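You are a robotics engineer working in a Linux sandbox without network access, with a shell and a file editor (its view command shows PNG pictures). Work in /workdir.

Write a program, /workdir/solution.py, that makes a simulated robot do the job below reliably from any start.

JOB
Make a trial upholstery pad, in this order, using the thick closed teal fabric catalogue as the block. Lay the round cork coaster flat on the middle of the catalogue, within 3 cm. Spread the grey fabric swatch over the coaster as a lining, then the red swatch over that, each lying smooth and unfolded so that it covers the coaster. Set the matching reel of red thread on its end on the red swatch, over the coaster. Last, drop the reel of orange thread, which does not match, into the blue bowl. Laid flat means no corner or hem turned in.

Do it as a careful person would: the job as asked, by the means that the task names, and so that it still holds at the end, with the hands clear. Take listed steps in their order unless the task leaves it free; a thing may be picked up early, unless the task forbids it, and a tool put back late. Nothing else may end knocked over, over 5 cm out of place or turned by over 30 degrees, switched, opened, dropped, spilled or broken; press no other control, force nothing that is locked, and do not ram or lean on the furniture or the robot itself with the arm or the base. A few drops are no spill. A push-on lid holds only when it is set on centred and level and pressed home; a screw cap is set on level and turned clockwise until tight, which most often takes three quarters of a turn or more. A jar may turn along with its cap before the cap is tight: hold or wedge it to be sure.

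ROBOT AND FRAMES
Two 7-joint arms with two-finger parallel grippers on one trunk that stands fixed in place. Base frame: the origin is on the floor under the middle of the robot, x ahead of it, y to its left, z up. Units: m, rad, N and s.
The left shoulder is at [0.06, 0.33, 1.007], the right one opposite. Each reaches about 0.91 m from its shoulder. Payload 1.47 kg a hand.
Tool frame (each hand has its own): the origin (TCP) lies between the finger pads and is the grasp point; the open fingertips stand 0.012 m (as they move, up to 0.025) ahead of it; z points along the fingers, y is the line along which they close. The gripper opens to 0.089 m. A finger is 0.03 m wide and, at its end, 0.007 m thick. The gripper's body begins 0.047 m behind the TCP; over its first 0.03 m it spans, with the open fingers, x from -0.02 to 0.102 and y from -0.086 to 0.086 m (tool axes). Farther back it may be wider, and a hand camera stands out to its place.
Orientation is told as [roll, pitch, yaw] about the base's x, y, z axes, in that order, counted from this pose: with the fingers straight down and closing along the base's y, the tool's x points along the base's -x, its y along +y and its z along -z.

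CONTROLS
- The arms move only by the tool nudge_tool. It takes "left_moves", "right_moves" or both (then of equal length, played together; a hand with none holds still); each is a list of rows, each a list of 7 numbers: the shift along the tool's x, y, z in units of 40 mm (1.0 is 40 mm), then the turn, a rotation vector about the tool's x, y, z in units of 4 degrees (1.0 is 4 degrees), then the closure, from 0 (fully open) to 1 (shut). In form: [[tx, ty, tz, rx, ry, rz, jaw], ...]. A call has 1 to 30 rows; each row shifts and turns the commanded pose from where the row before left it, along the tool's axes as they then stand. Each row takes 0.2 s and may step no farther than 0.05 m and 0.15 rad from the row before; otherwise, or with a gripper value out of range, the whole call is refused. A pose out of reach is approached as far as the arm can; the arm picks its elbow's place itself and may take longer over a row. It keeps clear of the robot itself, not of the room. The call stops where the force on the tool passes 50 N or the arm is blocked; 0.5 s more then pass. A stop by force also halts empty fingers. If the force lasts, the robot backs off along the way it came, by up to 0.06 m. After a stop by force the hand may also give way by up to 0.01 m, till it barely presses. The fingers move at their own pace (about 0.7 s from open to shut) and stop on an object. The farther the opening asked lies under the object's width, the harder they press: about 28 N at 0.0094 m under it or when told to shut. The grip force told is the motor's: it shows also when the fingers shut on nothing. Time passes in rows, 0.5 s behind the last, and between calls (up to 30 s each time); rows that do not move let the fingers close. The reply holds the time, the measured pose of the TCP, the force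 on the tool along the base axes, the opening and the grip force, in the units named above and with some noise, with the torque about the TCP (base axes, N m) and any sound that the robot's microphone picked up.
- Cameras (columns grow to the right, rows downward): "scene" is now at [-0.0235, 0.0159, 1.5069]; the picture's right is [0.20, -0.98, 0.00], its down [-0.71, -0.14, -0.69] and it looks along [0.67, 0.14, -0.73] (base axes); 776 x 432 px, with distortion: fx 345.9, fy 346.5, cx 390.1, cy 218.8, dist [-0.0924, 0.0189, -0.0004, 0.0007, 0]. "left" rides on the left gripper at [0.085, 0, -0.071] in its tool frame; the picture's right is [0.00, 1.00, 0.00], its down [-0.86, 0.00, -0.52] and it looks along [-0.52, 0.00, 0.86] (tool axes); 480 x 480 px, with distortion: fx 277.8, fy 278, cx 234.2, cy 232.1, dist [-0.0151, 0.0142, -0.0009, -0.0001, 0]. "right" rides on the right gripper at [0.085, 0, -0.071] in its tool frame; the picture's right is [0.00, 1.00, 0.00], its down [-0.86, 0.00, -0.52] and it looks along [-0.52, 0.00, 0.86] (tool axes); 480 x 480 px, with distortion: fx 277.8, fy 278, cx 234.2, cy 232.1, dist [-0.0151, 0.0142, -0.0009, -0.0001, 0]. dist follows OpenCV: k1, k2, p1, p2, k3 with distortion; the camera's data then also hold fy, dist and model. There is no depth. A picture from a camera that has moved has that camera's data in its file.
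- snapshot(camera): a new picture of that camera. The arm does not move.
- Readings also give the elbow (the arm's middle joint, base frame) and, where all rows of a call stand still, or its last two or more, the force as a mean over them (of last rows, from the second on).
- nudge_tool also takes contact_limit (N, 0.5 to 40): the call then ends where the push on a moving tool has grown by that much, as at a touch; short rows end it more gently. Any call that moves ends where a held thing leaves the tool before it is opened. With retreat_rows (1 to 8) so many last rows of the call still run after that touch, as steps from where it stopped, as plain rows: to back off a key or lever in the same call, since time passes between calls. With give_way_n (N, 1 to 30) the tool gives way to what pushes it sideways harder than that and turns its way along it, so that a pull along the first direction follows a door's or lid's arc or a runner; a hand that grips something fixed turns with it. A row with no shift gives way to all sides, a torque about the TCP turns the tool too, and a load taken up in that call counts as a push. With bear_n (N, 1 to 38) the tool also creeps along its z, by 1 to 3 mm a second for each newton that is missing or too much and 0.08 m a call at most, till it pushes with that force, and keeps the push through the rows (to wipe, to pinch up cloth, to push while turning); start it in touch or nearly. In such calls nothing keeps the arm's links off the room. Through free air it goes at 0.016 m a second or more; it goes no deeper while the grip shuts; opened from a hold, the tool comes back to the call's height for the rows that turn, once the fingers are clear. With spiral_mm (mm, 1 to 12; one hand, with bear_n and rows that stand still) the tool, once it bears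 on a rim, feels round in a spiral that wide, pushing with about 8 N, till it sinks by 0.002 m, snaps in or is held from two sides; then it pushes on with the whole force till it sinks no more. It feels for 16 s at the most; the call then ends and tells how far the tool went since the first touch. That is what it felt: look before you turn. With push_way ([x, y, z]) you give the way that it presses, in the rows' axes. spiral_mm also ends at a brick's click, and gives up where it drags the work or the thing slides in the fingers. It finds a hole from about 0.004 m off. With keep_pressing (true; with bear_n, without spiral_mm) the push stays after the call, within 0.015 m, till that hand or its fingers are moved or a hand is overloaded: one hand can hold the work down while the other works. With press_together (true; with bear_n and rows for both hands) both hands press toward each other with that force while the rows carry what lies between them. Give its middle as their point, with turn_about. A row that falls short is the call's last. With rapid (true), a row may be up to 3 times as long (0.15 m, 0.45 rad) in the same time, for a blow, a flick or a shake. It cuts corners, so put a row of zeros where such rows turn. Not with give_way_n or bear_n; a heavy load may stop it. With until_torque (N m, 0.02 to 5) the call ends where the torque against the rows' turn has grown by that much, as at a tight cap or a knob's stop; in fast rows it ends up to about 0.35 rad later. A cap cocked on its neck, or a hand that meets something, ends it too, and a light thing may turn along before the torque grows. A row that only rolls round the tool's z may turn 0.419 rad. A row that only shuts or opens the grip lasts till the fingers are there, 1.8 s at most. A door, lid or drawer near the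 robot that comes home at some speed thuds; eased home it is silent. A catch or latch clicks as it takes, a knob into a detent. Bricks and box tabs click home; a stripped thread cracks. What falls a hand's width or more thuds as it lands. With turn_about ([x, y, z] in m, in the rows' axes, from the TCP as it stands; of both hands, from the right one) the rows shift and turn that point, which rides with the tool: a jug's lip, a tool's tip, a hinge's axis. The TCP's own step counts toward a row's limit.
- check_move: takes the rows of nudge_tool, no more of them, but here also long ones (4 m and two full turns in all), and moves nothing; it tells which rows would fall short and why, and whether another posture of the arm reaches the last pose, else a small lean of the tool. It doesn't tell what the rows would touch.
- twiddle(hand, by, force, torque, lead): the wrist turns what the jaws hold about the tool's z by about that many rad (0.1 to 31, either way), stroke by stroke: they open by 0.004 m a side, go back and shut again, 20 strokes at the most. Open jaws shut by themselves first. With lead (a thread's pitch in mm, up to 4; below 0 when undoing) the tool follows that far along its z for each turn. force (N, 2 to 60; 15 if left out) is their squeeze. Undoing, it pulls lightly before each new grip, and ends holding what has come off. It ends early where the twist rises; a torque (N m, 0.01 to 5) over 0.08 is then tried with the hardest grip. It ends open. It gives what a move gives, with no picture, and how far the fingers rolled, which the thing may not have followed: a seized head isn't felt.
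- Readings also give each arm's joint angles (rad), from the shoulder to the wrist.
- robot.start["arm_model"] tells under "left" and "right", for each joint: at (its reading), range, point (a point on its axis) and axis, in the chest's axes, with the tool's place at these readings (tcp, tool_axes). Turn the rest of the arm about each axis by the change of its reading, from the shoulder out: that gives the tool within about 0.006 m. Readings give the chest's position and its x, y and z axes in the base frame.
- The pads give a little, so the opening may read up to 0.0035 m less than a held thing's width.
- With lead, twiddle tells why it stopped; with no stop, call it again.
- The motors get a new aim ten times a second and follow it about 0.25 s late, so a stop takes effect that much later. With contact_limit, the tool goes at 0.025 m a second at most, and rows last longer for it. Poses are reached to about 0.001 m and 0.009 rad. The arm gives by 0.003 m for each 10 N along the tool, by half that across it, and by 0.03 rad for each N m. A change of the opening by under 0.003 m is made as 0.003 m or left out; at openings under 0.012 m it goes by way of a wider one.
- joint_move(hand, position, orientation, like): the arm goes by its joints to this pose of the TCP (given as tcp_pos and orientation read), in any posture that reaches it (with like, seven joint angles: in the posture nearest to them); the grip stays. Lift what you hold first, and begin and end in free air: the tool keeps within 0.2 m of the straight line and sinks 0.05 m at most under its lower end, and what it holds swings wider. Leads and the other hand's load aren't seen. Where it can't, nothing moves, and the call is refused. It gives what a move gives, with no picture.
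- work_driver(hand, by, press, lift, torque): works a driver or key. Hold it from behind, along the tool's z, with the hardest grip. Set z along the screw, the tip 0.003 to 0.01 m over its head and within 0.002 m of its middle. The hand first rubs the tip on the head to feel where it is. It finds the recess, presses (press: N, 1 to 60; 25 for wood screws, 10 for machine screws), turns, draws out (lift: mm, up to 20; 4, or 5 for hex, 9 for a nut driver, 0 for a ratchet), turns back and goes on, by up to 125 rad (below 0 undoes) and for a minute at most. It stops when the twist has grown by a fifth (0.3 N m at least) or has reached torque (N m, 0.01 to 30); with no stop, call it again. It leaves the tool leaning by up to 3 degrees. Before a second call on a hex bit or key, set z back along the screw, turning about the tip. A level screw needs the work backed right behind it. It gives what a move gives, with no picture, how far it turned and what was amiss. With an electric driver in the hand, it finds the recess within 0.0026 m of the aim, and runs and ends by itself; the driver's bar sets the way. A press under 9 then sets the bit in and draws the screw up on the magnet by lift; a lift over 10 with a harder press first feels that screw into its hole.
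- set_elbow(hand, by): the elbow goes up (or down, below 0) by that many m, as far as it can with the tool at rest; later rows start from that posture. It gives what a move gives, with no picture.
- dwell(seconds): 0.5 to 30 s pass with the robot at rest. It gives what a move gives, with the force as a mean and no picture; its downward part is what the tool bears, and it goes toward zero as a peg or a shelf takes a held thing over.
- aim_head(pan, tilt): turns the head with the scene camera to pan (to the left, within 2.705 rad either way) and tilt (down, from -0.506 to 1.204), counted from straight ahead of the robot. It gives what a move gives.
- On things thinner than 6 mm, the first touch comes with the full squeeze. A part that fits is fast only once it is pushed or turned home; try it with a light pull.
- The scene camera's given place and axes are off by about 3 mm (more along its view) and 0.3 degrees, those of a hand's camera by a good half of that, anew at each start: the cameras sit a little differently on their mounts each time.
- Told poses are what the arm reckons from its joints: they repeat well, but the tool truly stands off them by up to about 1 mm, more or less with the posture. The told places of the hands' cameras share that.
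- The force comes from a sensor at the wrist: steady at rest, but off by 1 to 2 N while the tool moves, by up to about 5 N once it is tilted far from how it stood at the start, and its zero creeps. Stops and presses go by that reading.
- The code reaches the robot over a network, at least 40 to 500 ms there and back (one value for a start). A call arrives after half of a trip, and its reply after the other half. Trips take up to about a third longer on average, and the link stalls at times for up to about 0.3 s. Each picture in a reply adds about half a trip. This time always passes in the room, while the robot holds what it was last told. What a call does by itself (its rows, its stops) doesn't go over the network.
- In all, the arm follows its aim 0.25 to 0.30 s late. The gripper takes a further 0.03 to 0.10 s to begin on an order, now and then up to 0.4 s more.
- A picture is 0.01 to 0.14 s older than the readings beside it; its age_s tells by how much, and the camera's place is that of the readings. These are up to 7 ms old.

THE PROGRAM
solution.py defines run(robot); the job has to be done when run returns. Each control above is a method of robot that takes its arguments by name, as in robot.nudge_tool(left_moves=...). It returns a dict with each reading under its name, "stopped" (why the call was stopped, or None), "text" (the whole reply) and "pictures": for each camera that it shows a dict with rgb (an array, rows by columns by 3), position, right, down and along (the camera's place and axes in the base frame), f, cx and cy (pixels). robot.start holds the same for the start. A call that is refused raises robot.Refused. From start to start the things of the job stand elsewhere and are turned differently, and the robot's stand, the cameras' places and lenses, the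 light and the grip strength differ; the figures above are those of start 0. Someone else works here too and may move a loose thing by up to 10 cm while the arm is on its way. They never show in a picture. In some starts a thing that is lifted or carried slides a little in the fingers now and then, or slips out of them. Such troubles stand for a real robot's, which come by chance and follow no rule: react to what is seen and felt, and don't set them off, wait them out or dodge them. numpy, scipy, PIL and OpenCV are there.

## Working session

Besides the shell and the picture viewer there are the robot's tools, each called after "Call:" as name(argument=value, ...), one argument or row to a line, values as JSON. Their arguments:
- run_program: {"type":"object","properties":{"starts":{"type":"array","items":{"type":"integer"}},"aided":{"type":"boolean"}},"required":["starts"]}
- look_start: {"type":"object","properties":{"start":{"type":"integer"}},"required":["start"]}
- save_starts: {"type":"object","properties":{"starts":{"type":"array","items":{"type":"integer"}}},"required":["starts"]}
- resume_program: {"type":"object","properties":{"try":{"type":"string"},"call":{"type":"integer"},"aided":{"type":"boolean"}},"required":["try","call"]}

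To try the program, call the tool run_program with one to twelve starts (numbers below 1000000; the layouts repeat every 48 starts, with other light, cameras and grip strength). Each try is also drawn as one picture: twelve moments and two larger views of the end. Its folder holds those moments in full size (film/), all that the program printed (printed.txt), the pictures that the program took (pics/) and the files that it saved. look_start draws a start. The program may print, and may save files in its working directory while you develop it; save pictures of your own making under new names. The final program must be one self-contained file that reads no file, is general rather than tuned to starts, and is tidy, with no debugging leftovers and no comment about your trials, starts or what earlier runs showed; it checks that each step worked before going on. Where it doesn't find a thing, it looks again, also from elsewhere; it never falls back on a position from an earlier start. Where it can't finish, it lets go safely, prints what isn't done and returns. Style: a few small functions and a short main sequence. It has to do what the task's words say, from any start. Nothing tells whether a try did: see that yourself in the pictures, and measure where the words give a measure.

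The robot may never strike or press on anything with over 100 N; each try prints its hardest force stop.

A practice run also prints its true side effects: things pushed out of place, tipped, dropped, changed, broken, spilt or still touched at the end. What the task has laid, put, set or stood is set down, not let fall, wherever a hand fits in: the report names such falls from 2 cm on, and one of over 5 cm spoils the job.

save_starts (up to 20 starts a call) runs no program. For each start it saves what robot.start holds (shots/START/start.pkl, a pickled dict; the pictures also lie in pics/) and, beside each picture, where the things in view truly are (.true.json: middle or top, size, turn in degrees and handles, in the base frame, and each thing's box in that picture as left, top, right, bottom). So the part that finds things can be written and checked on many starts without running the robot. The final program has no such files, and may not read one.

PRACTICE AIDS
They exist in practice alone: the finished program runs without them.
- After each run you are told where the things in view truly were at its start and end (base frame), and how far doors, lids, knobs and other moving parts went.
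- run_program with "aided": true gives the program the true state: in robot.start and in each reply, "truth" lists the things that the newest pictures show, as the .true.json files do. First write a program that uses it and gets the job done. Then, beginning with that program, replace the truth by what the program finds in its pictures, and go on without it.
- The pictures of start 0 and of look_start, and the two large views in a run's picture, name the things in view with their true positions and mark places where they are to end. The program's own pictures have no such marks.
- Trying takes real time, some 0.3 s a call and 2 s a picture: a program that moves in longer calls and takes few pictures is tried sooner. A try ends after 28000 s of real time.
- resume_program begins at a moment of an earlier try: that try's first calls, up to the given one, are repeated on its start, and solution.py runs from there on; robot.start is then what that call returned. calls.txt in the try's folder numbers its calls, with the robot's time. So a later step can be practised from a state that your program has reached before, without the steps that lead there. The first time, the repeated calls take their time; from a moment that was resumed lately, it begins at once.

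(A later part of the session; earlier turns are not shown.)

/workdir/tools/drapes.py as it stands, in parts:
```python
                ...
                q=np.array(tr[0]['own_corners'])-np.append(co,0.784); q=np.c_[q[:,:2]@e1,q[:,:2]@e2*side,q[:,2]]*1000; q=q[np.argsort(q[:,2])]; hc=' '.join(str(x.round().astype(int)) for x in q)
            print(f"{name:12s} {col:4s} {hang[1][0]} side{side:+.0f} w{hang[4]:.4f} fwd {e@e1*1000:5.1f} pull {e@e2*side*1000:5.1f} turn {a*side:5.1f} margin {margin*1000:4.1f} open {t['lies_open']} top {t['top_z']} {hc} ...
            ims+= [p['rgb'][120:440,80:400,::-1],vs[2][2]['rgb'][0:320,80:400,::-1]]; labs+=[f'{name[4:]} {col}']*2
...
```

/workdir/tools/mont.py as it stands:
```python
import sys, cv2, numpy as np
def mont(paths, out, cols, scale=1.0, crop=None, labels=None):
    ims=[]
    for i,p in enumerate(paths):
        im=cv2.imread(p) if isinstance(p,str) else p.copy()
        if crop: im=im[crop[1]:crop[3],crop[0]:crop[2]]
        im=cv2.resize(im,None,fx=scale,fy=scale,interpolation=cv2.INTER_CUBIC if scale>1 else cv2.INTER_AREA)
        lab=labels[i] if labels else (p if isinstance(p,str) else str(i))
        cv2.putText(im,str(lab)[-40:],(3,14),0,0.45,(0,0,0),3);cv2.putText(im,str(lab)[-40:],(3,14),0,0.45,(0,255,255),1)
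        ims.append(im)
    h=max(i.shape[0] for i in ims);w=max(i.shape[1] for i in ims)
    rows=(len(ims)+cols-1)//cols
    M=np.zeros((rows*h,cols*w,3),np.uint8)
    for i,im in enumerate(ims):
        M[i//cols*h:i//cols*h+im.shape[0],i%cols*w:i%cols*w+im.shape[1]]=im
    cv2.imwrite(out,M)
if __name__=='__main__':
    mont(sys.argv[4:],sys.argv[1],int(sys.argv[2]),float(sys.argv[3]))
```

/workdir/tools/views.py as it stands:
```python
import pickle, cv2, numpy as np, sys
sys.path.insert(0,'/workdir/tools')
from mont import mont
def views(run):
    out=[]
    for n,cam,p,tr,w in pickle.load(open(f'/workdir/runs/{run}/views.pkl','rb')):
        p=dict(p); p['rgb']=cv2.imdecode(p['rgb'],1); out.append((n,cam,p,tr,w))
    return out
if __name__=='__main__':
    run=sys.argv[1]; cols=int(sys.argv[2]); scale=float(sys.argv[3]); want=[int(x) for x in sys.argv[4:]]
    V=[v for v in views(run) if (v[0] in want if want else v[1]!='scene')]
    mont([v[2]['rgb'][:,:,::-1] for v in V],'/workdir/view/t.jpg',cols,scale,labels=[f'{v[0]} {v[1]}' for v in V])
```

View /workdir/view/t.jpg

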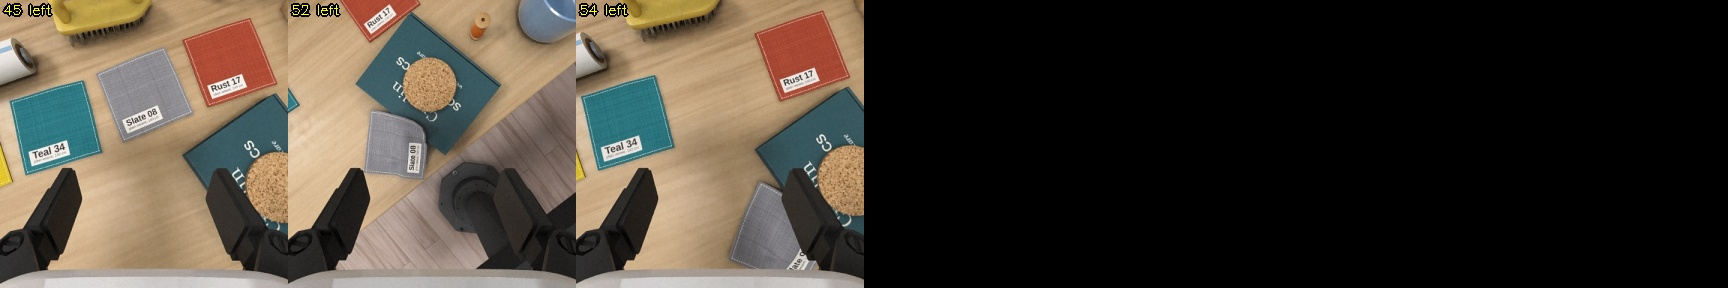

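```bash
cd /workdir && sed -i 's/ w{hang\[4\]:.4f}//' tools/drapes.py && python3 tools/drapes.py 015 017
```

```text
015_start0   grey l side+1 fwd   0.6 pull  -1.3 turn   2.5 margin 13.2 open 1.0 top 0.789 [-57 -88  50] [ 60 -91  53] [ 44 -22 140] [-61 -37 144]
015_start0   red  r side-1 fwd   0.3 pull  -0.9 turn  -3.4 margin 11.6 open 1.0 top 0.792 [-57 -77  55] [ 67 -84  63] [-43 -24 142] [ 61 -39 149]
015_start5   grey l side+1 fwd  -8.1 pull   3.9 turn -16.9 margin  3.4 open 1.0 top 0.789 [ 28 -79  36] [ -82 -104   78] [ 46 -22 130] [-53 -30 155]
017_start14  grey l side+1 fwd  20.5 pull  -0.7 turn  27.4 margin -4.7 open 1.0 top 0.789 [  13 -100   37] [ 57 -56  51] [-46 -32 127] [ -2 -11 155]
017_start14  red  r side-1 fwd  -2.1 pull   2.1 turn  -3.2 margin 10.8 open 1.0 top 0.791 [-63 -73  51] [ 65 -79  59] [-37 -17 142] [ 50 -31 149]
017_start15  grey l side+1 fwd   4.1 pull  -1.0 turn   3.3 margin 10.2 open 1.0 top 0.79 [ 64 -84  56] [-61 -96  62] [ 39 -19 149] [-57 -38 150]
017_start15  red  l side+1 fwd  -6.0 pull   8.1 turn -10.2 margin  4.2 open 1.0 top 0.793 [ 40 -88  49] [-79 -92  79] [ 36 -20 137] [-43 -26 155]
017_start18  grey l side+1 fwd  -4.4 pull  -1.0 turn  -5.1 margin  9.3 open 1.0 top 0.791 [ 51 -87  61] [-71 -63  62] [ 58 -43 156] [-52 -28 156]
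017_start18  red  r side-1 fwd   0.7 pull  -2.9 turn  -2.2 margin 11.1 open 1.0 top 0.791 [-54 -86  48] [ 61 -79  53] [-55 -39 136] [ 59 -41 152]
017_start2   grey l side+1 fwd   7.9 pull   9.1 turn  20.9 margin  3.5 open 1.0 top 0.789 [-46 -78  48] [ 72 -91  69] [ 28  -8 144] [-69 -37 151]
017_start2   red  r side-1 fwd  -2.0 pull  -2.0 turn  -1.8 margin 10.5 open 1.0 top 0.792 [-61 -68  52] [ 67 -82  60] [-33 -17 145] [ 49 -29 156]
017_start31  grey l side+1 fwd   4.2 pull  -3.3 turn   4.0 margin  8.4 open 1.0 top 0.791 [  52 -100   51] [ -49 -107   52] [-50 -36 133] [ 55 -34 140]
017_start31  red  r side-1 fwd  -3.3 pull  -3.0 turn  -8.4 margin  9.4 open 1.0 top 0.791 [-66 -65  54] [  55 -109   55] [ 56 -35 142] [-33 -15 156]
017_start39  grey l side+1 fwd  -0.3 pull  10.4 turn  -2.7 margin  2.9 open 1.0 top 0.789 [ 52 -87  57] [-58 -97  65] [-52 -32 127] [ 50 -23 134]
017_start39  red  r side+1 fwd  -0.7 pull   5.3 turn   4.0 margin  8.3 open 1.0 top 0.791 [ 60 -67  53] [-65 -86  59] [-54 -24 154] [ 31 -13 158]
017_start44  grey l side+1 fwd   0.0 pull   0.0 turn   1.3 margin 13.0 open 1.0 top 0.789 [ 61 -70  50] [-67 -82  57] [ 31 -11 150] [-51 -25 153]
017_start44  red  r side-1 fwd   1.5 pull   2.6 turn   1.0 margin 11.3 open 1.0 top 0.791 [-52 -67  45] [ 65 -81  61] [-44 -20 133] [ 57 -40 153]
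017_start47  grey l side+1 fwd   3.6 pull   3.5 turn   1.2 margin  9.6 open 1.0 top 0.788 [-59 -76  54] [ 69 -72  56] [-35 -17 139] [ 36 -12 154]
017_start47  red  r side-1 fwd  -1.3 pull   1.8 turn  -0.9 margin 11.4 open 1.0 top 0.792 [ -45 -103   50] [ 60 -95  61] [-56 -42 129] [ 58 -45 150]
```

View /workdir/view/t.jpg

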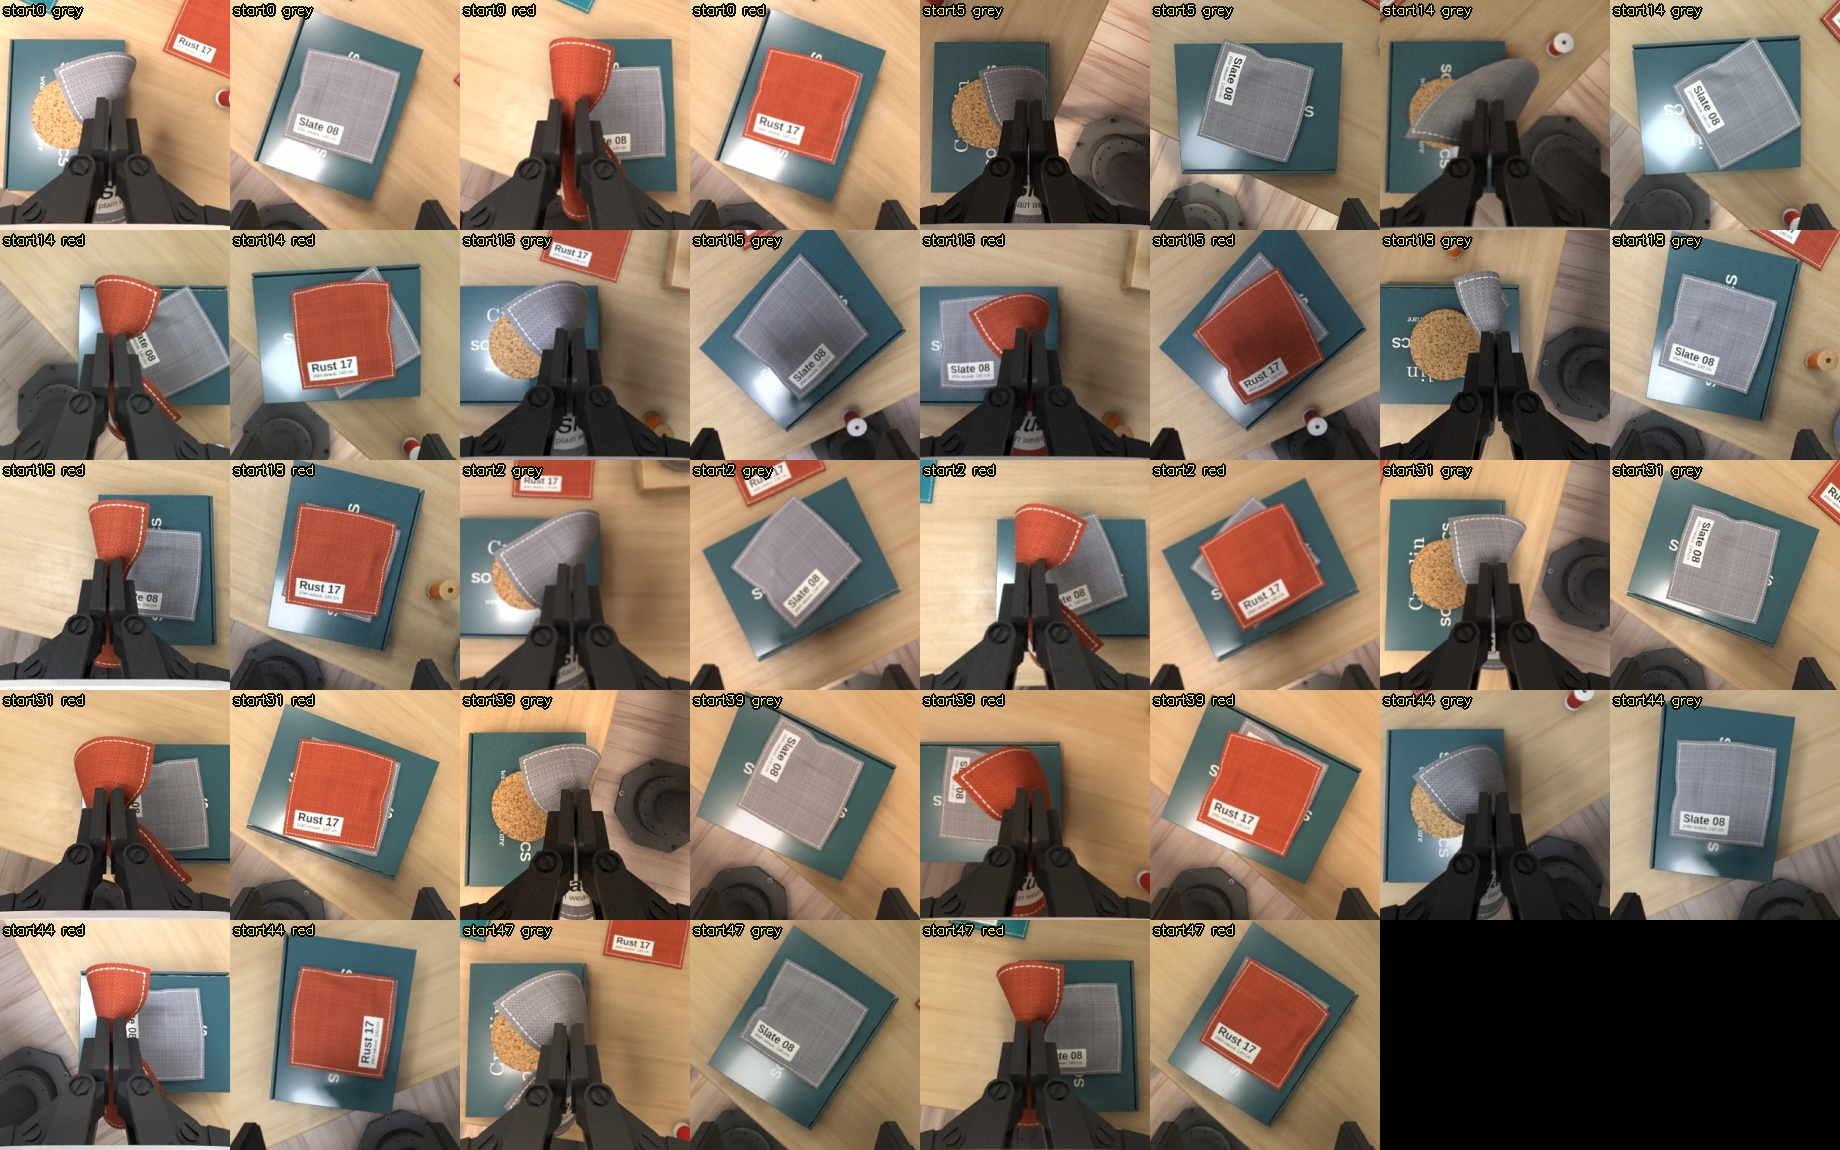

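```bash
cd /workdir && python3 tools/mont.py view/t.jpg 4 1.0 runs/013_start0/pics/10[589]_right.png runs/013_start0/pics/111_right.png; grep -n 'drape' runs/017_start14/log.txt; sed -n 86,92p runs/017_start14/calls.txt; grep -A8 -m1 '>> drape' runs/017_start14/log.txt | cut -c1-120
```

```text
103:[ 87  168.5] >> drape
130:[111  213.7] >> drape
86 166.2 s nudge_tool
87 168.5 s nudge_tool
88 172.3 s nudge_tool
89 172.4 s snapshot
90 177.2 s nudge_tool
91 178.8 s nudge_tool
92 179.9 s nudge_tool
[ 87  168.5] >> drape
[ 88  172.3]   nudge l [0.454 0.021 0.962] w 0.0016 F [-0.7  0.3 -0.1] q [ 0.8 -0.2 -0.1  2.5  0.3  0.2 -0.4] el 1.3  
[ 90  177.2]   nudge l [0.526 0.093 0.819] w 0.0016 F [-0.6 -0.2  0. ] q [ 0.8  0.3 -0.3  2.3  1.7  0.2 -1.8] el 1.27  
[ 91  178.8]   nudge l [0.526 0.093 0.819] w 0.04 F [-0.7 -0.2  0.3] q [ 0.8  0.3 -0.3  2.3  1.7  0.2 -1.8] el 1.27  
[ 92  179.9]   nudge l [0.526 0.094 0.849] w 0.04 F [-0.8  0.   0.2] q [ 0.8  0.2 -0.3  2.3  1.5  0.2 -1.6] el 1.29  
[ 93  181.2]   nudge l [0.526 0.093 0.848] w 0.0 F [-0.6  0.2  0.4] q [ 0.8  0.2 -0.3  2.3  1.5  0.2 -1.6] el 1.29  
[ 94  182.0]   nudge l [0.528 0.095 0.828] w 0.0 F [-0.5 -0.1  0.5] q [ 0.8  0.3 -0.3  2.3  1.6  0.2 -1.8] el 1.28  
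[ 95  184.2]   nudge l [0.528 0.096 0.814] w 0.0 F [-0.5  0.   1.6] q [ 0.8  0.3 -0.3  2.3  1.7  0.2 -1.9] el 1.27 {'con
[ 96  185.7]   nudge l [0.527 0.096 0.913] w 0.0884 F [-0.6  0.   0.4] q [ 0.9  0.  -0.4  2.4  0.9  0.2 -1.1] el 1.3  
```

View /workdir/view/t.jpg

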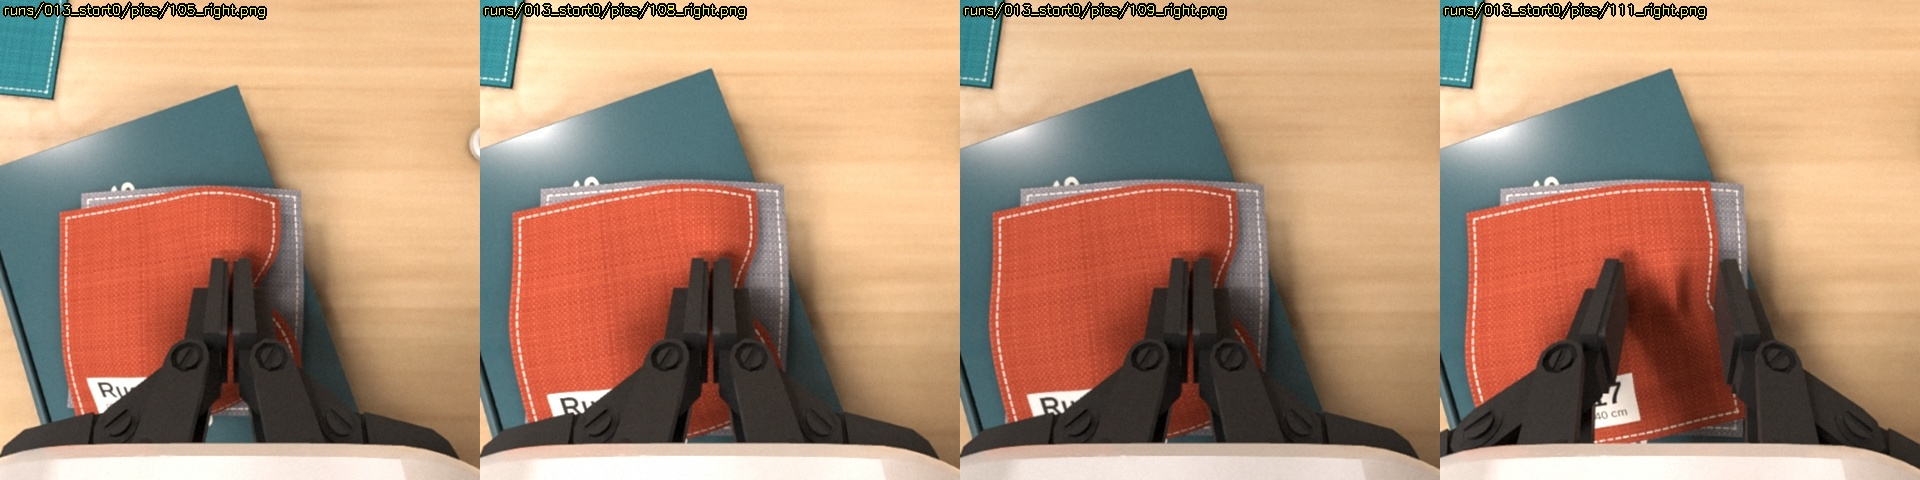

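```bash
cd /workdir && ls && wc -l src/*.py && cat src/a_base.py src/b_arm.py
```

```text
build.sh
dev
pics
runs
shots
solution.py
src
start0
tools
view
   67 src/a_base.py
  105 src/b_arm.py
  135 src/c_see.py
  124 src/d_bench.py
  126 src/e_coaster.py
   79 src/f_cloth.py
  100 src/g_reels.py
   20 src/h_main.py
  756 total
"""Make a trial upholstery pad: coaster, grey swatch, red swatch and red reel on the
catalogue, then the orange reel into the bowl."""
from collections import namedtuple
from itertools import product

import cv2
import numpy as np
from scipy.spatial.transform import Rotation

TABLE = 0.75                        # height of the table top
BOOK_H = 0.028
BOOK = (0.22, 0.173)
COASTER_R, COASTER_H = 0.05, 0.006
SWATCH = 0.13
REEL_R, REEL_H = 0.014, 0.043
BOWL_R, BOWL_H = 0.065, 0.085

OPEN = 0.0888                       # widest opening of the jaws
CAMERA = np.array([0.085, 0.0, -0.071])
UP = np.array([0.0, 0.0, 1.0])
FINGERS_DOWN = np.diag([-1.0, 1.0, -1.0])
rad = np.radians
norm = np.linalg.norm


class Trouble(Exception):
    """A step cannot be finished."""


# ---------------------------------------------------------------- geometry

def heading(angle):
    return np.array([np.cos(angle), np.sin(angle), 0.0])


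def bearing(vector):
    return np.arctan2(vector[1], vector[0])


def wrap(angle, period=2 * np.pi):
    return (angle + period / 2) % period - period / 2


def at_height(point, z):
    return np.array([point[0], point[1], z])


def gap(a, b):
    """Horizontal distance."""
    return norm(np.subtract(a, b)[..., :2], axis=-1)


def aim(azimuth, lean=0.0, spin=0.0):
    """Tool axes with the fingers leaning towards azimuth; without spin the camera is on that side."""
    return Rotation.from_euler("ZYZ", [azimuth, -lean, np.pi + spin]).as_matrix() @ FINGERS_DOWN


def tip_ahead(width):
    """How far the fingertips stand ahead of the TCP at this opening."""
    return np.interp(width, [0, 0.02, 0.04, 0.06, 0.08, OPEN], [0.0244, 0.0254, 0.0243, 0.0214, 0.0158, 0.0124])


def tips_at(point, axes, width):
    """The pose that puts the lowest edge of the fingertips at point."""
    low_side = -0.015 if axes[2, 0] > 0.02 else 0.0
    return point - axes @ [low_side, 0, tip_ahead(width)], axes


# ---------------------------------------------------------------- the arms

class Arm:
    """One arm, moved by poses (position, axes[, opening]) in the base frame."""

    def __init__(self, robot, side):
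        self.robot, self.side = robot, side
        self.sign = 1 if side == "left" else -1
        self.shoulder = np.array([0.06, 0.33 * self.sign, 1.007])
        self.read(robot.start)
        self.pos, self.axes, self.opening = self.true_pos, self.true_axes, self.width

    def read(self, reply):
        self.true_pos = np.array(reply[self.side + "_tcp_pos"])
        self.true_axes = Rotation.from_euler("xyz", reply[self.side + "_orientation"]).as_matrix() @ FINGERS_DOWN
        self.width = reply[self.side + "_width"]
        self.elbow_roll = reply[self.side + "_joint angles"][2]

    def outward(self, point):
        return bearing(point - self.shoulder)

    def slack(self, pos, axes, *_):
        """How far (m) a pose lies inside the arm's comfortable range."""
        wrist = pos - 0.247 * axes[:, 2] - self.shoulder
        along = wrist @ axes[:, 2]
        stretch = np.hypot(along, norm(wrist - along * axes[:, 2]) - 0.076)
        return min(0.64 - stretch, norm(wrist[:2]) - 0.22)

    def rows(self, poses, step):
        """The nudge rows that lead through the poses, each with the pose at its end."""
        pos, axes, opening = self.pos, self.axes, self.opening
        for goal, goal_axes, *rest in poses:
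            turn = Rotation.from_matrix(axes.T @ goal_axes).as_rotvec()
            count = int(max(norm(goal - pos) / step, norm(turn) / min(0.13, 5 * step))) + 1
            shift, widen = (goal - pos) / count, ((rest[0] if rest else opening) - opening) / count
            for _ in range(count):
                opening += widen
                row = [*(axes.T @ shift / 0.04), *np.degrees(turn / count / 4), np.clip(1 - opening / OPEN, 0, 1)]
                pos, axes = pos + shift, axes @ Rotation.from_rotvec(turn / count).as_matrix()
                yield [float(x) for x in row], (pos, axes, opening)

    def move(self, *poses, step=0.04, **options):
        """Go straight through the poses, at step metres a row. Returns why it stopped, or None."""
        plan = list(self.rows(poses, step))
        for first in range(0, len(plan), 30):
            rows, ends = zip(*plan[first:first + 30])
            reply = self.robot.nudge_tool(**{self.side + "_moves": list(rows)}, **options)
            self.read(reply)
            self.pos, self.axes, self.opening = ends[-1]
            short = "out of reach" in reply["text"] and norm(self.pos - self.true_pos) > 0.006
            if reply["stopped"] or norm(self.pos - self.true_pos) > 0.003:
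                self.pos = self.true_pos
            if Rotation.from_matrix(self.axes.T @ self.true_axes).magnitude() > 0.02:
                self.axes = self.true_axes
            if reply["stopped"] or short:
                return reply["stopped"] or "out of reach"
        return None

    def shift(self, vector, **options):
        return self.move((self.pos + vector, self.axes), **options)

    def grip(self, opening):
        return self.move((self.pos, self.axes, opening))

    def press_and_shut(self, force):
        """Bear down with a force and shut the fingers under it."""
        rows = [[0.0] * 6 + [float(1 - self.opening / OPEN)]] * 6 + [[0.0] * 6 + [1.0]] * 4
        self.read(self.robot.nudge_tool(**{self.side + "_moves": rows}, bear_n=force, push_way=(-self.axes[2]).tolist()))
        self.pos, self.opening = self.true_pos, 0.0

    def holds(self, thickness):
        """Whether the shut fingers have something of about this thickness between them."""
        return self.opening < thickness and 0.4 * thickness < self.width < 1.3 * thickness + 0.006

    def touch_down(self, depth, force=2.0):
        """Sink gently by depth at most. Returns whether something was touched."""
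        return bool(self.shift(-depth * UP, step=0.003, contact_limit=force))

    def swing(self, pos, axes):
        """Go by the joints, through free air, into the natural posture for a pose."""
        camera_side = wrap(bearing(axes[:, 0]) - self.outward(pos))
        like = [-self.sign * self.outward(pos), 0.2, 0.0, 2.0, 0.0, 1.0, self.sign * camera_side]
        angles = Rotation.from_matrix(axes @ FINGERS_DOWN).as_euler("xyz")
        self.read(self.robot.joint_move(hand=self.side, position=pos.tolist(), orientation=angles.tolist(),
                                        like=[float(x) for x in like]))
        arrived = norm(pos - self.true_pos) < 0.005
        self.pos, self.axes = (pos, axes) if arrived else (self.true_pos, self.true_axes)

    def view_pose(self, target, height, azimuth=None):
        """A pose whose camera has the target in the part of its picture above the fingers."""
        azimuth = self.outward(target) if azimuth is None else azimuth
        lean = np.interp(gap(target, self.shoulder), [0.4, 0.85], rad([12, 40]))
        axes = aim(azimuth, lean)
        eye = target + height * (UP - heading(azimuth) * np.tan(lean - rad(14)))
        return eye - axes @ CAMERA, axes

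    def raised(self, azimuth):
        """A pose high above the table and near the shoulder."""
        return at_height(self.shoulder + 0.38 * heading(azimuth), 1.08), aim(azimuth, rad(10))

    def view(self):
        reply = self.robot.snapshot(camera=self.side)
        return View(reply["pictures"][self.side], self.width)
```

```bash
cd /workdir && cat src/c_see.py src/d_bench.py
```

```text
# ---------------------------------------------------------------- seeing

# Log colour ratios (red/green, blue/green) relative to the table's wood, and their tolerances.
TINTS = {
    "wood": [(0.01, -0.03), (0.14, 0.09)],
    "cork": [(0.08, -0.10), (0.14, 0.13)],
    "teal": [(-0.50, 0.29), (0.19, 0.14)],
    "grey": [(-0.16, 0.29), (0.11, 0.10)],
    "white": [(-0.14, 0.23), (0.12, 0.11)],
    "red": [(0.64, -0.04), (0.24, 0.20)],
    "crimson": [(0.95, 0.07), (0.30, 0.25)],
    "orange": [(0.50, -0.58), (0.22, 0.25)],
    "blue": [(-0.40, 0.50), (0.20, 0.10)],
}

# A patch of one colour at some height; outline gives the signed distance from its border.
Patch = namedtuple("Patch", "colour height outline band")
Thing = namedtuple("Thing", "name size height patches turns least_score")
Sighting = namedtuple("Sighting", "at turn score")


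def disc(radius):
    return lambda x, y: np.hypot(x, y) - radius


def rectangle(length, width):
    return lambda x, y: np.maximum(abs(x) - length / 2, abs(y) - width / 2)


def corner(x, y):
    """The near left corner of the table, whose left edge runs along x."""
    return np.where(np.hypot(x, y) < 0.2, np.maximum(-x, y), np.inf)


SQUARE = rectangle(SWATCH, SWATCH)
WHITE_END = Patch("white", REEL_H, disc(REEL_R), 0.01)
TABLE_CORNER = Thing("table corner", 0.4, 0, [Patch("wood", 0, corner, 0.02)], 80, 0.5)
CATALOGUE = Thing("catalogue", 0.22, BOOK_H, [Patch("teal", BOOK_H - 0.004, rectangle(*BOOK), 0.02)], 180, 0.45)
COASTER = Thing("coaster", 0.1, COASTER_H, [Patch("cork", COASTER_H, disc(COASTER_R), 0.025)], 0, 0.45)
GREY = Thing("grey swatch", SWATCH, 0.002, [Patch("grey", 0.002, SQUARE, 0.02)], 90, 0.5)
RED = Thing("red swatch", SWATCH, 0.002, [Patch("red", 0.002, SQUARE, 0.02)], 90, 0.45)
BOWL = Thing("bowl", 0.13, BOWL_H, [Patch("blue", BOWL_H, disc(BOWL_R), 0.03)], 0, 0.45)
RED_REEL = Thing("red reel", 0.03, REEL_H, [WHITE_END, Patch("crimson", 0.01, disc(REEL_R), 0.012)], 0, 0.2)
ORANGE_REEL = Thing("orange reel", 0.03, REEL_H, [Patch("orange", 0.01, disc(REEL_R), 0.012)], 0, 0.35)
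REEL_HOLE = Thing("reel's hole", 0.01, REEL_H, [Patch("spot", REEL_H, disc(0.003), 0.008)], 0, 0.6)


def blur(image, sigma):
    return cv2.GaussianBlur(image, (0, 0), sigma)


class View:
    """A picture in which things are found by laying their outlines over its colours."""

    def __init__(self, picture, opening=None):
        self.camera = picture
        level = np.log(picture["rgb"].astype(np.float32) + 8)
        smooth = blur(level, 0.7)
        colour = np.dstack([smooth[..., ::2] - smooth[..., 1:2], smooth[..., 1]])
        colour -= self.wood(colour.reshape(-1, 3)[::7])
        self.tint, self.light, self.grain = colour[..., :2], colour[..., 2], level[..., 1] - blur(level[..., 1], 2)
        self.clear = np.ones_like(self.light)
        if opening is not None:
            self.clear[250:, abs(np.arange(self.clear.shape[1]) - picture["cx"]) > 1150 * opening] = 0
            self.clear[420:] = 0

    @staticmethod
    def wood(colours):
        """The colour of the table in this light: that of the yellower ones among the warm pixels."""
        usual = np.array([0.18, -0.3, 5.1])
        warm = colours[(abs(colours - usual) < [0.16, 0.18, 0.8]).all(axis=1)]
        if len(warm) < 500:
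            return usual
        return np.median(warm[abs(warm[:, 1] - np.percentile(warm[:, 1], 20)) < 0.08], axis=0)

    def layer(self, colour):
        """How well each pixel fits a colour, from 0 to 1."""
        if colour == "spot":
            return np.clip((cv2.morphologyEx(self.light, cv2.MORPH_BLACKHAT, np.ones((15, 15))) - 0.15) / 0.4, 0, 1)
        tint = blur(self.tint, 1.2) if colour == "cork" else self.tint
        middle, tolerance = TINTS[colour]
        fit = np.clip(2.5 - 1.5 * norm((tint - middle) / tolerance, axis=2), 0, 1)
        if colour == "cork":
            fit *= np.clip(blur(abs(self.grain), 1.5) / 0.015 - 1, 0, 1)
        darkest = {"grey": -0.8, "white": -0.2}.get(colour, -2.5)
        return (fit * np.clip((self.light - darkest) / 0.2, 0, 1)).astype(np.float32)

    def pixels(self, points):
        cam = self.camera
        rays = (points - cam["position"]) @ np.array([cam["right"], cam["down"], cam["along"]]).T
        x, y = np.moveaxis(rays[..., :2] / np.maximum(rays[..., 2:], 1e-3), -1, 0)
        k1, k2, p1, p2, k3 = cam["dist"]
        r2 = np.minimum(x * x + y * y, 3.0)
        k = 1 + r2 * (k1 + r2 * (k2 + r2 * k3))
        u = cam["f"] * (x * k + 2 * p1 * x * y + p2 * (r2 + 2 * x * x)) + cam["cx"]
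        v = cam["fy"] * (y * k + p1 * (r2 + 2 * y * y) + 2 * p2 * x * y) + cam["cy"]
        return np.dstack([u, v]).clip(-9, 9999).astype(np.float32)

    def plan(self, layer, middle, reach, cell):
        """Seen from above, on the level through middle: where a colour is, and where it is not."""
        both = np.dstack([layer, 1 - layer]) * self.clear[..., None]
        pixels = self.pixels(middle + np.dstack([*grid(reach, cell), 0 * grid(reach, cell)[0]]))
        return cv2.split(cv2.remap(both, pixels, None, cv2.INTER_LINEAR))

    def match(self, thing, near, reach, turns, cell):
        """The best fit of a thing that stands on the level of near, within reach of it."""
        x, y = grid(reach, cell)
        scores = np.ones((len(turns), *x.shape)) * (np.hypot(x, y) <= reach)
        for patch in thing.patches:
            size = 0.65 * thing.size + patch.band
            u, v = grid(size, cell)
            plans = self.plan(self.layer(patch.colour), near + patch.height * UP, (len(x) + len(u) - 2) / 2 * cell, cell)
            for score, turn in zip(scores, turns):
                distance = patch.outline(u * np.cos(turn) + v * np.sin(turn), v * np.cos(turn) - u * np.sin(turn))
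                for plan, side in zip(plans, (-1, 1)):
                    band = np.clip(side * distance / cell + 0.5, 0, 1) * (abs(distance) < patch.band)
                    cover = cv2.matchTemplate(plan, (band / band.sum()).astype(np.float32), cv2.TM_CCORR)
                    score *= cover
        k, i, j = np.unravel_index(scores.argmax(), scores.shape)
        return Sighting(near + [x[i, j], y[i, j], 0], turns[k], scores[k, i, j])

    def find(self, thing, near, reach, facing=0.0):
        """A sighting of the thing within reach of near, or None."""
        turns = facing + rad(np.arange(-thing.turns / 2, thing.turns / 2 + 1, 5))
        rough = self.match(thing, near, reach, turns, 0.005 if thing.turns else 0.002)
        turns = rough.turn + rad(np.arange(-4, 5) if thing.turns else [0])
        fine = self.match(thing, rough.at, 0.01, turns, 0.00125)
        return fine if fine.score >= thing.least_score else None


def grid(reach, cell):
    steps = np.arange(-round(reach / cell), round(reach / cell) + 1) * cell
    return np.meshgrid(steps, steps, indexing="ij")


# ---------------------------------------------------------------- keeping track of the table

def outline_of_hand(opening):
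    """Points on the fingers, their linkage, the camera and the wrist, in the tool's frame."""
    half = opening / 2
    parts = [((-0.015, 0.015), half + 0.007, tip_ahead(opening)), ((-0.015, 0.015), half + 0.015, -0.01),
             ((-0.02, 0.02), half + 0.05, -0.045), ((-0.02, 0.102), 0.03, -0.047),
             ((-0.06, -0.04), 0.04, -0.075), ((-0.06, 0.05), 0.04, -0.125), ((-0.13, 0.05), 0.05, -0.25)]
    return np.array([[x, y * k, z] for xs, y, z in parts for x in xs for k in (-1, -0.5, 0.5, 1)])


class Bench:
    """The two arms at the table, and where each thing was last seen."""

    def __init__(self, robot):
        self.robot = robot
        self.arms = self.left, self.right = Arm(robot, "left"), Arm(robot, "right")
        self.ahead = robot.start["head pan, tilt"][0]
        self.seen = {}
        self.parked = set()
        self.coaster_offset = np.zeros(3)

    def park(self, arm):
        if arm not in self.parked:
            if arm.pos[2] < 1.05 or gap(arm.pos, arm.shoulder) > 0.55:
                arm.move(arm.raised(arm.outward(arm.pos)))
            arm.swing(*arm.raised(self.ahead + arm.sign * rad(70)))
            self.parked.add(arm)

    def bring(self, arm, target):
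        """Have this arm alone over the table."""
        self.park(self.right if arm is self.left else self.left)
        if arm in self.parked or abs(arm.elbow_roll) > 0.6:
            if arm not in self.parked:
                arm.move(arm.raised(arm.outward(arm.pos)))
            arm.swing(*arm.raised(arm.outward(target)))
            self.parked.discard(arm)

    def nearest_arm(self, point):
        return min(self.arms, key=lambda arm: gap(point, arm.shoulder))

    def outside(self, thing, points):
        """How far points lie outside a thing's outline, seen from above."""
        at, turn, _ = self.seen[thing.name]
        along, across = (points - at) @ heading(turn), (points - at) @ heading(turn + np.pi / 2)
        return thing.patches[0].outline(along, across)

    def ground(self, point):
        """The place on the table or the catalogue that lies under a point."""
        on_book = CATALOGUE.name in self.seen and self.outside(CATALOGUE, point) < 0
        return at_height(point, TABLE + BOOK_H * on_book)

    def clearance(self, points, ignore=()):
        """The least distance of the points from the things that stand on the table."""
        things = [t for t in (CATALOGUE, BOWL, RED_REEL, ORANGE_REEL) if t.name in self.seen and t not in ignore]
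        return min((np.maximum(self.outside(t, points), points[:, 2] - self.seen[t.name].at[2] - t.height).min()
                    for t in things), default=1.0)

    def merit(self, arm, poses, opening, ignore=()):
        """Zero for poses that are well in range, natural and clear of everything; less otherwise."""
        points = np.vstack([pos + outline_of_hand(opening) @ axes.T for pos, axes in poses])
        twist = max(abs(wrap(bearing(axes[:, 2] - axes[:, 0] * axes[2, 2]) - arm.outward(pos))) for pos, axes in poses)
        slack = min(arm.slack(*pose) for pose in poses)
        return (min(slack - 0.03, 0) + 4 * min(slack, 0) + 3 * min(self.clearance(points, ignore) - 0.015, 0)
                - 0.005 * twist - 0.1 * max(twist - rad(100), 0))

    def note(self, view, thing, near, reach):
        """Find a thing in a view, on the table or on the catalogue, and remember it."""
        found = view.find(thing, near, reach, self.ahead)
        if found and thing not in (CATALOGUE, BOWL, TABLE_CORNER) and self.ground(found.at)[2] != near[2]:
            found = view.find(thing, self.ground(found.at), 0.04, self.ahead)
        if found and gap(found.at, self.nearest_arm(found.at).shoulder) < 0.95:
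            self.seen[thing.name] = found
            return found
        return None

    def view(self, arm, target, height):
        self.bring(arm, target)
        arm.move(arm.view_pose(target, height))
        return arm.view()

    def survey(self, things):
        """Look over the whole table with the head. Returns the things that were not found."""
        for arm in self.arms:
            self.park(arm)
        self.robot.aim_head(pan=self.ahead, tilt=0.85)
        view = View(self.robot.snapshot(camera="scene")["pictures"]["scene"])
        middle = at_height(0.6 * heading(self.ahead), TABLE)
        return [thing for thing in things if not self.note(view, thing, middle, 0.7)]

    def scan(self, things):
        """Look for things with the hands' cameras, place by place. Returns those still missing."""
        for across, along in (0.3, 0.55), (0.2, 0.75), (0.0, 0.5), (-0.1, 0.75), (-0.3, 0.5), (-0.5, 0.6):
            if things:
                spot = at_height(along * heading(self.ahead) + across * heading(self.ahead + np.pi / 2), TABLE)
                view = self.view(self.nearest_arm(spot), spot, 0.42)
                things = [thing for thing in things if not self.note(view, thing, spot, 0.4)]
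        return things

    def search(self, thing):
        if self.survey([thing]) and self.scan([thing]):
            raise Trouble(f"the {thing.name} is nowhere to be seen")

    def where(self, thing):
        if thing.name not in self.seen:
            self.search(thing)
        return self.seen[thing.name].at

    def locate(self, thing, arm):
        """A fresh sighting from right above the thing."""
        for _ in range(5):
            last = self.where(thing)
            found = self.note(self.view(arm, last, 0.21 + thing.height + thing.size / 2), thing, last, 0.2)
            if not found:
                del self.seen[thing.name]
            elif gap(found.at, last) < 0.04:
                return found
        raise Trouble(f"the {thing.name} cannot be made out")

    def pad(self, arm):
        """The middle of the coaster's top, once it lies on the catalogue."""
        return self.locate(CATALOGUE, arm).at + self.coaster_offset + (BOOK_H + COASTER_H) * UP
```

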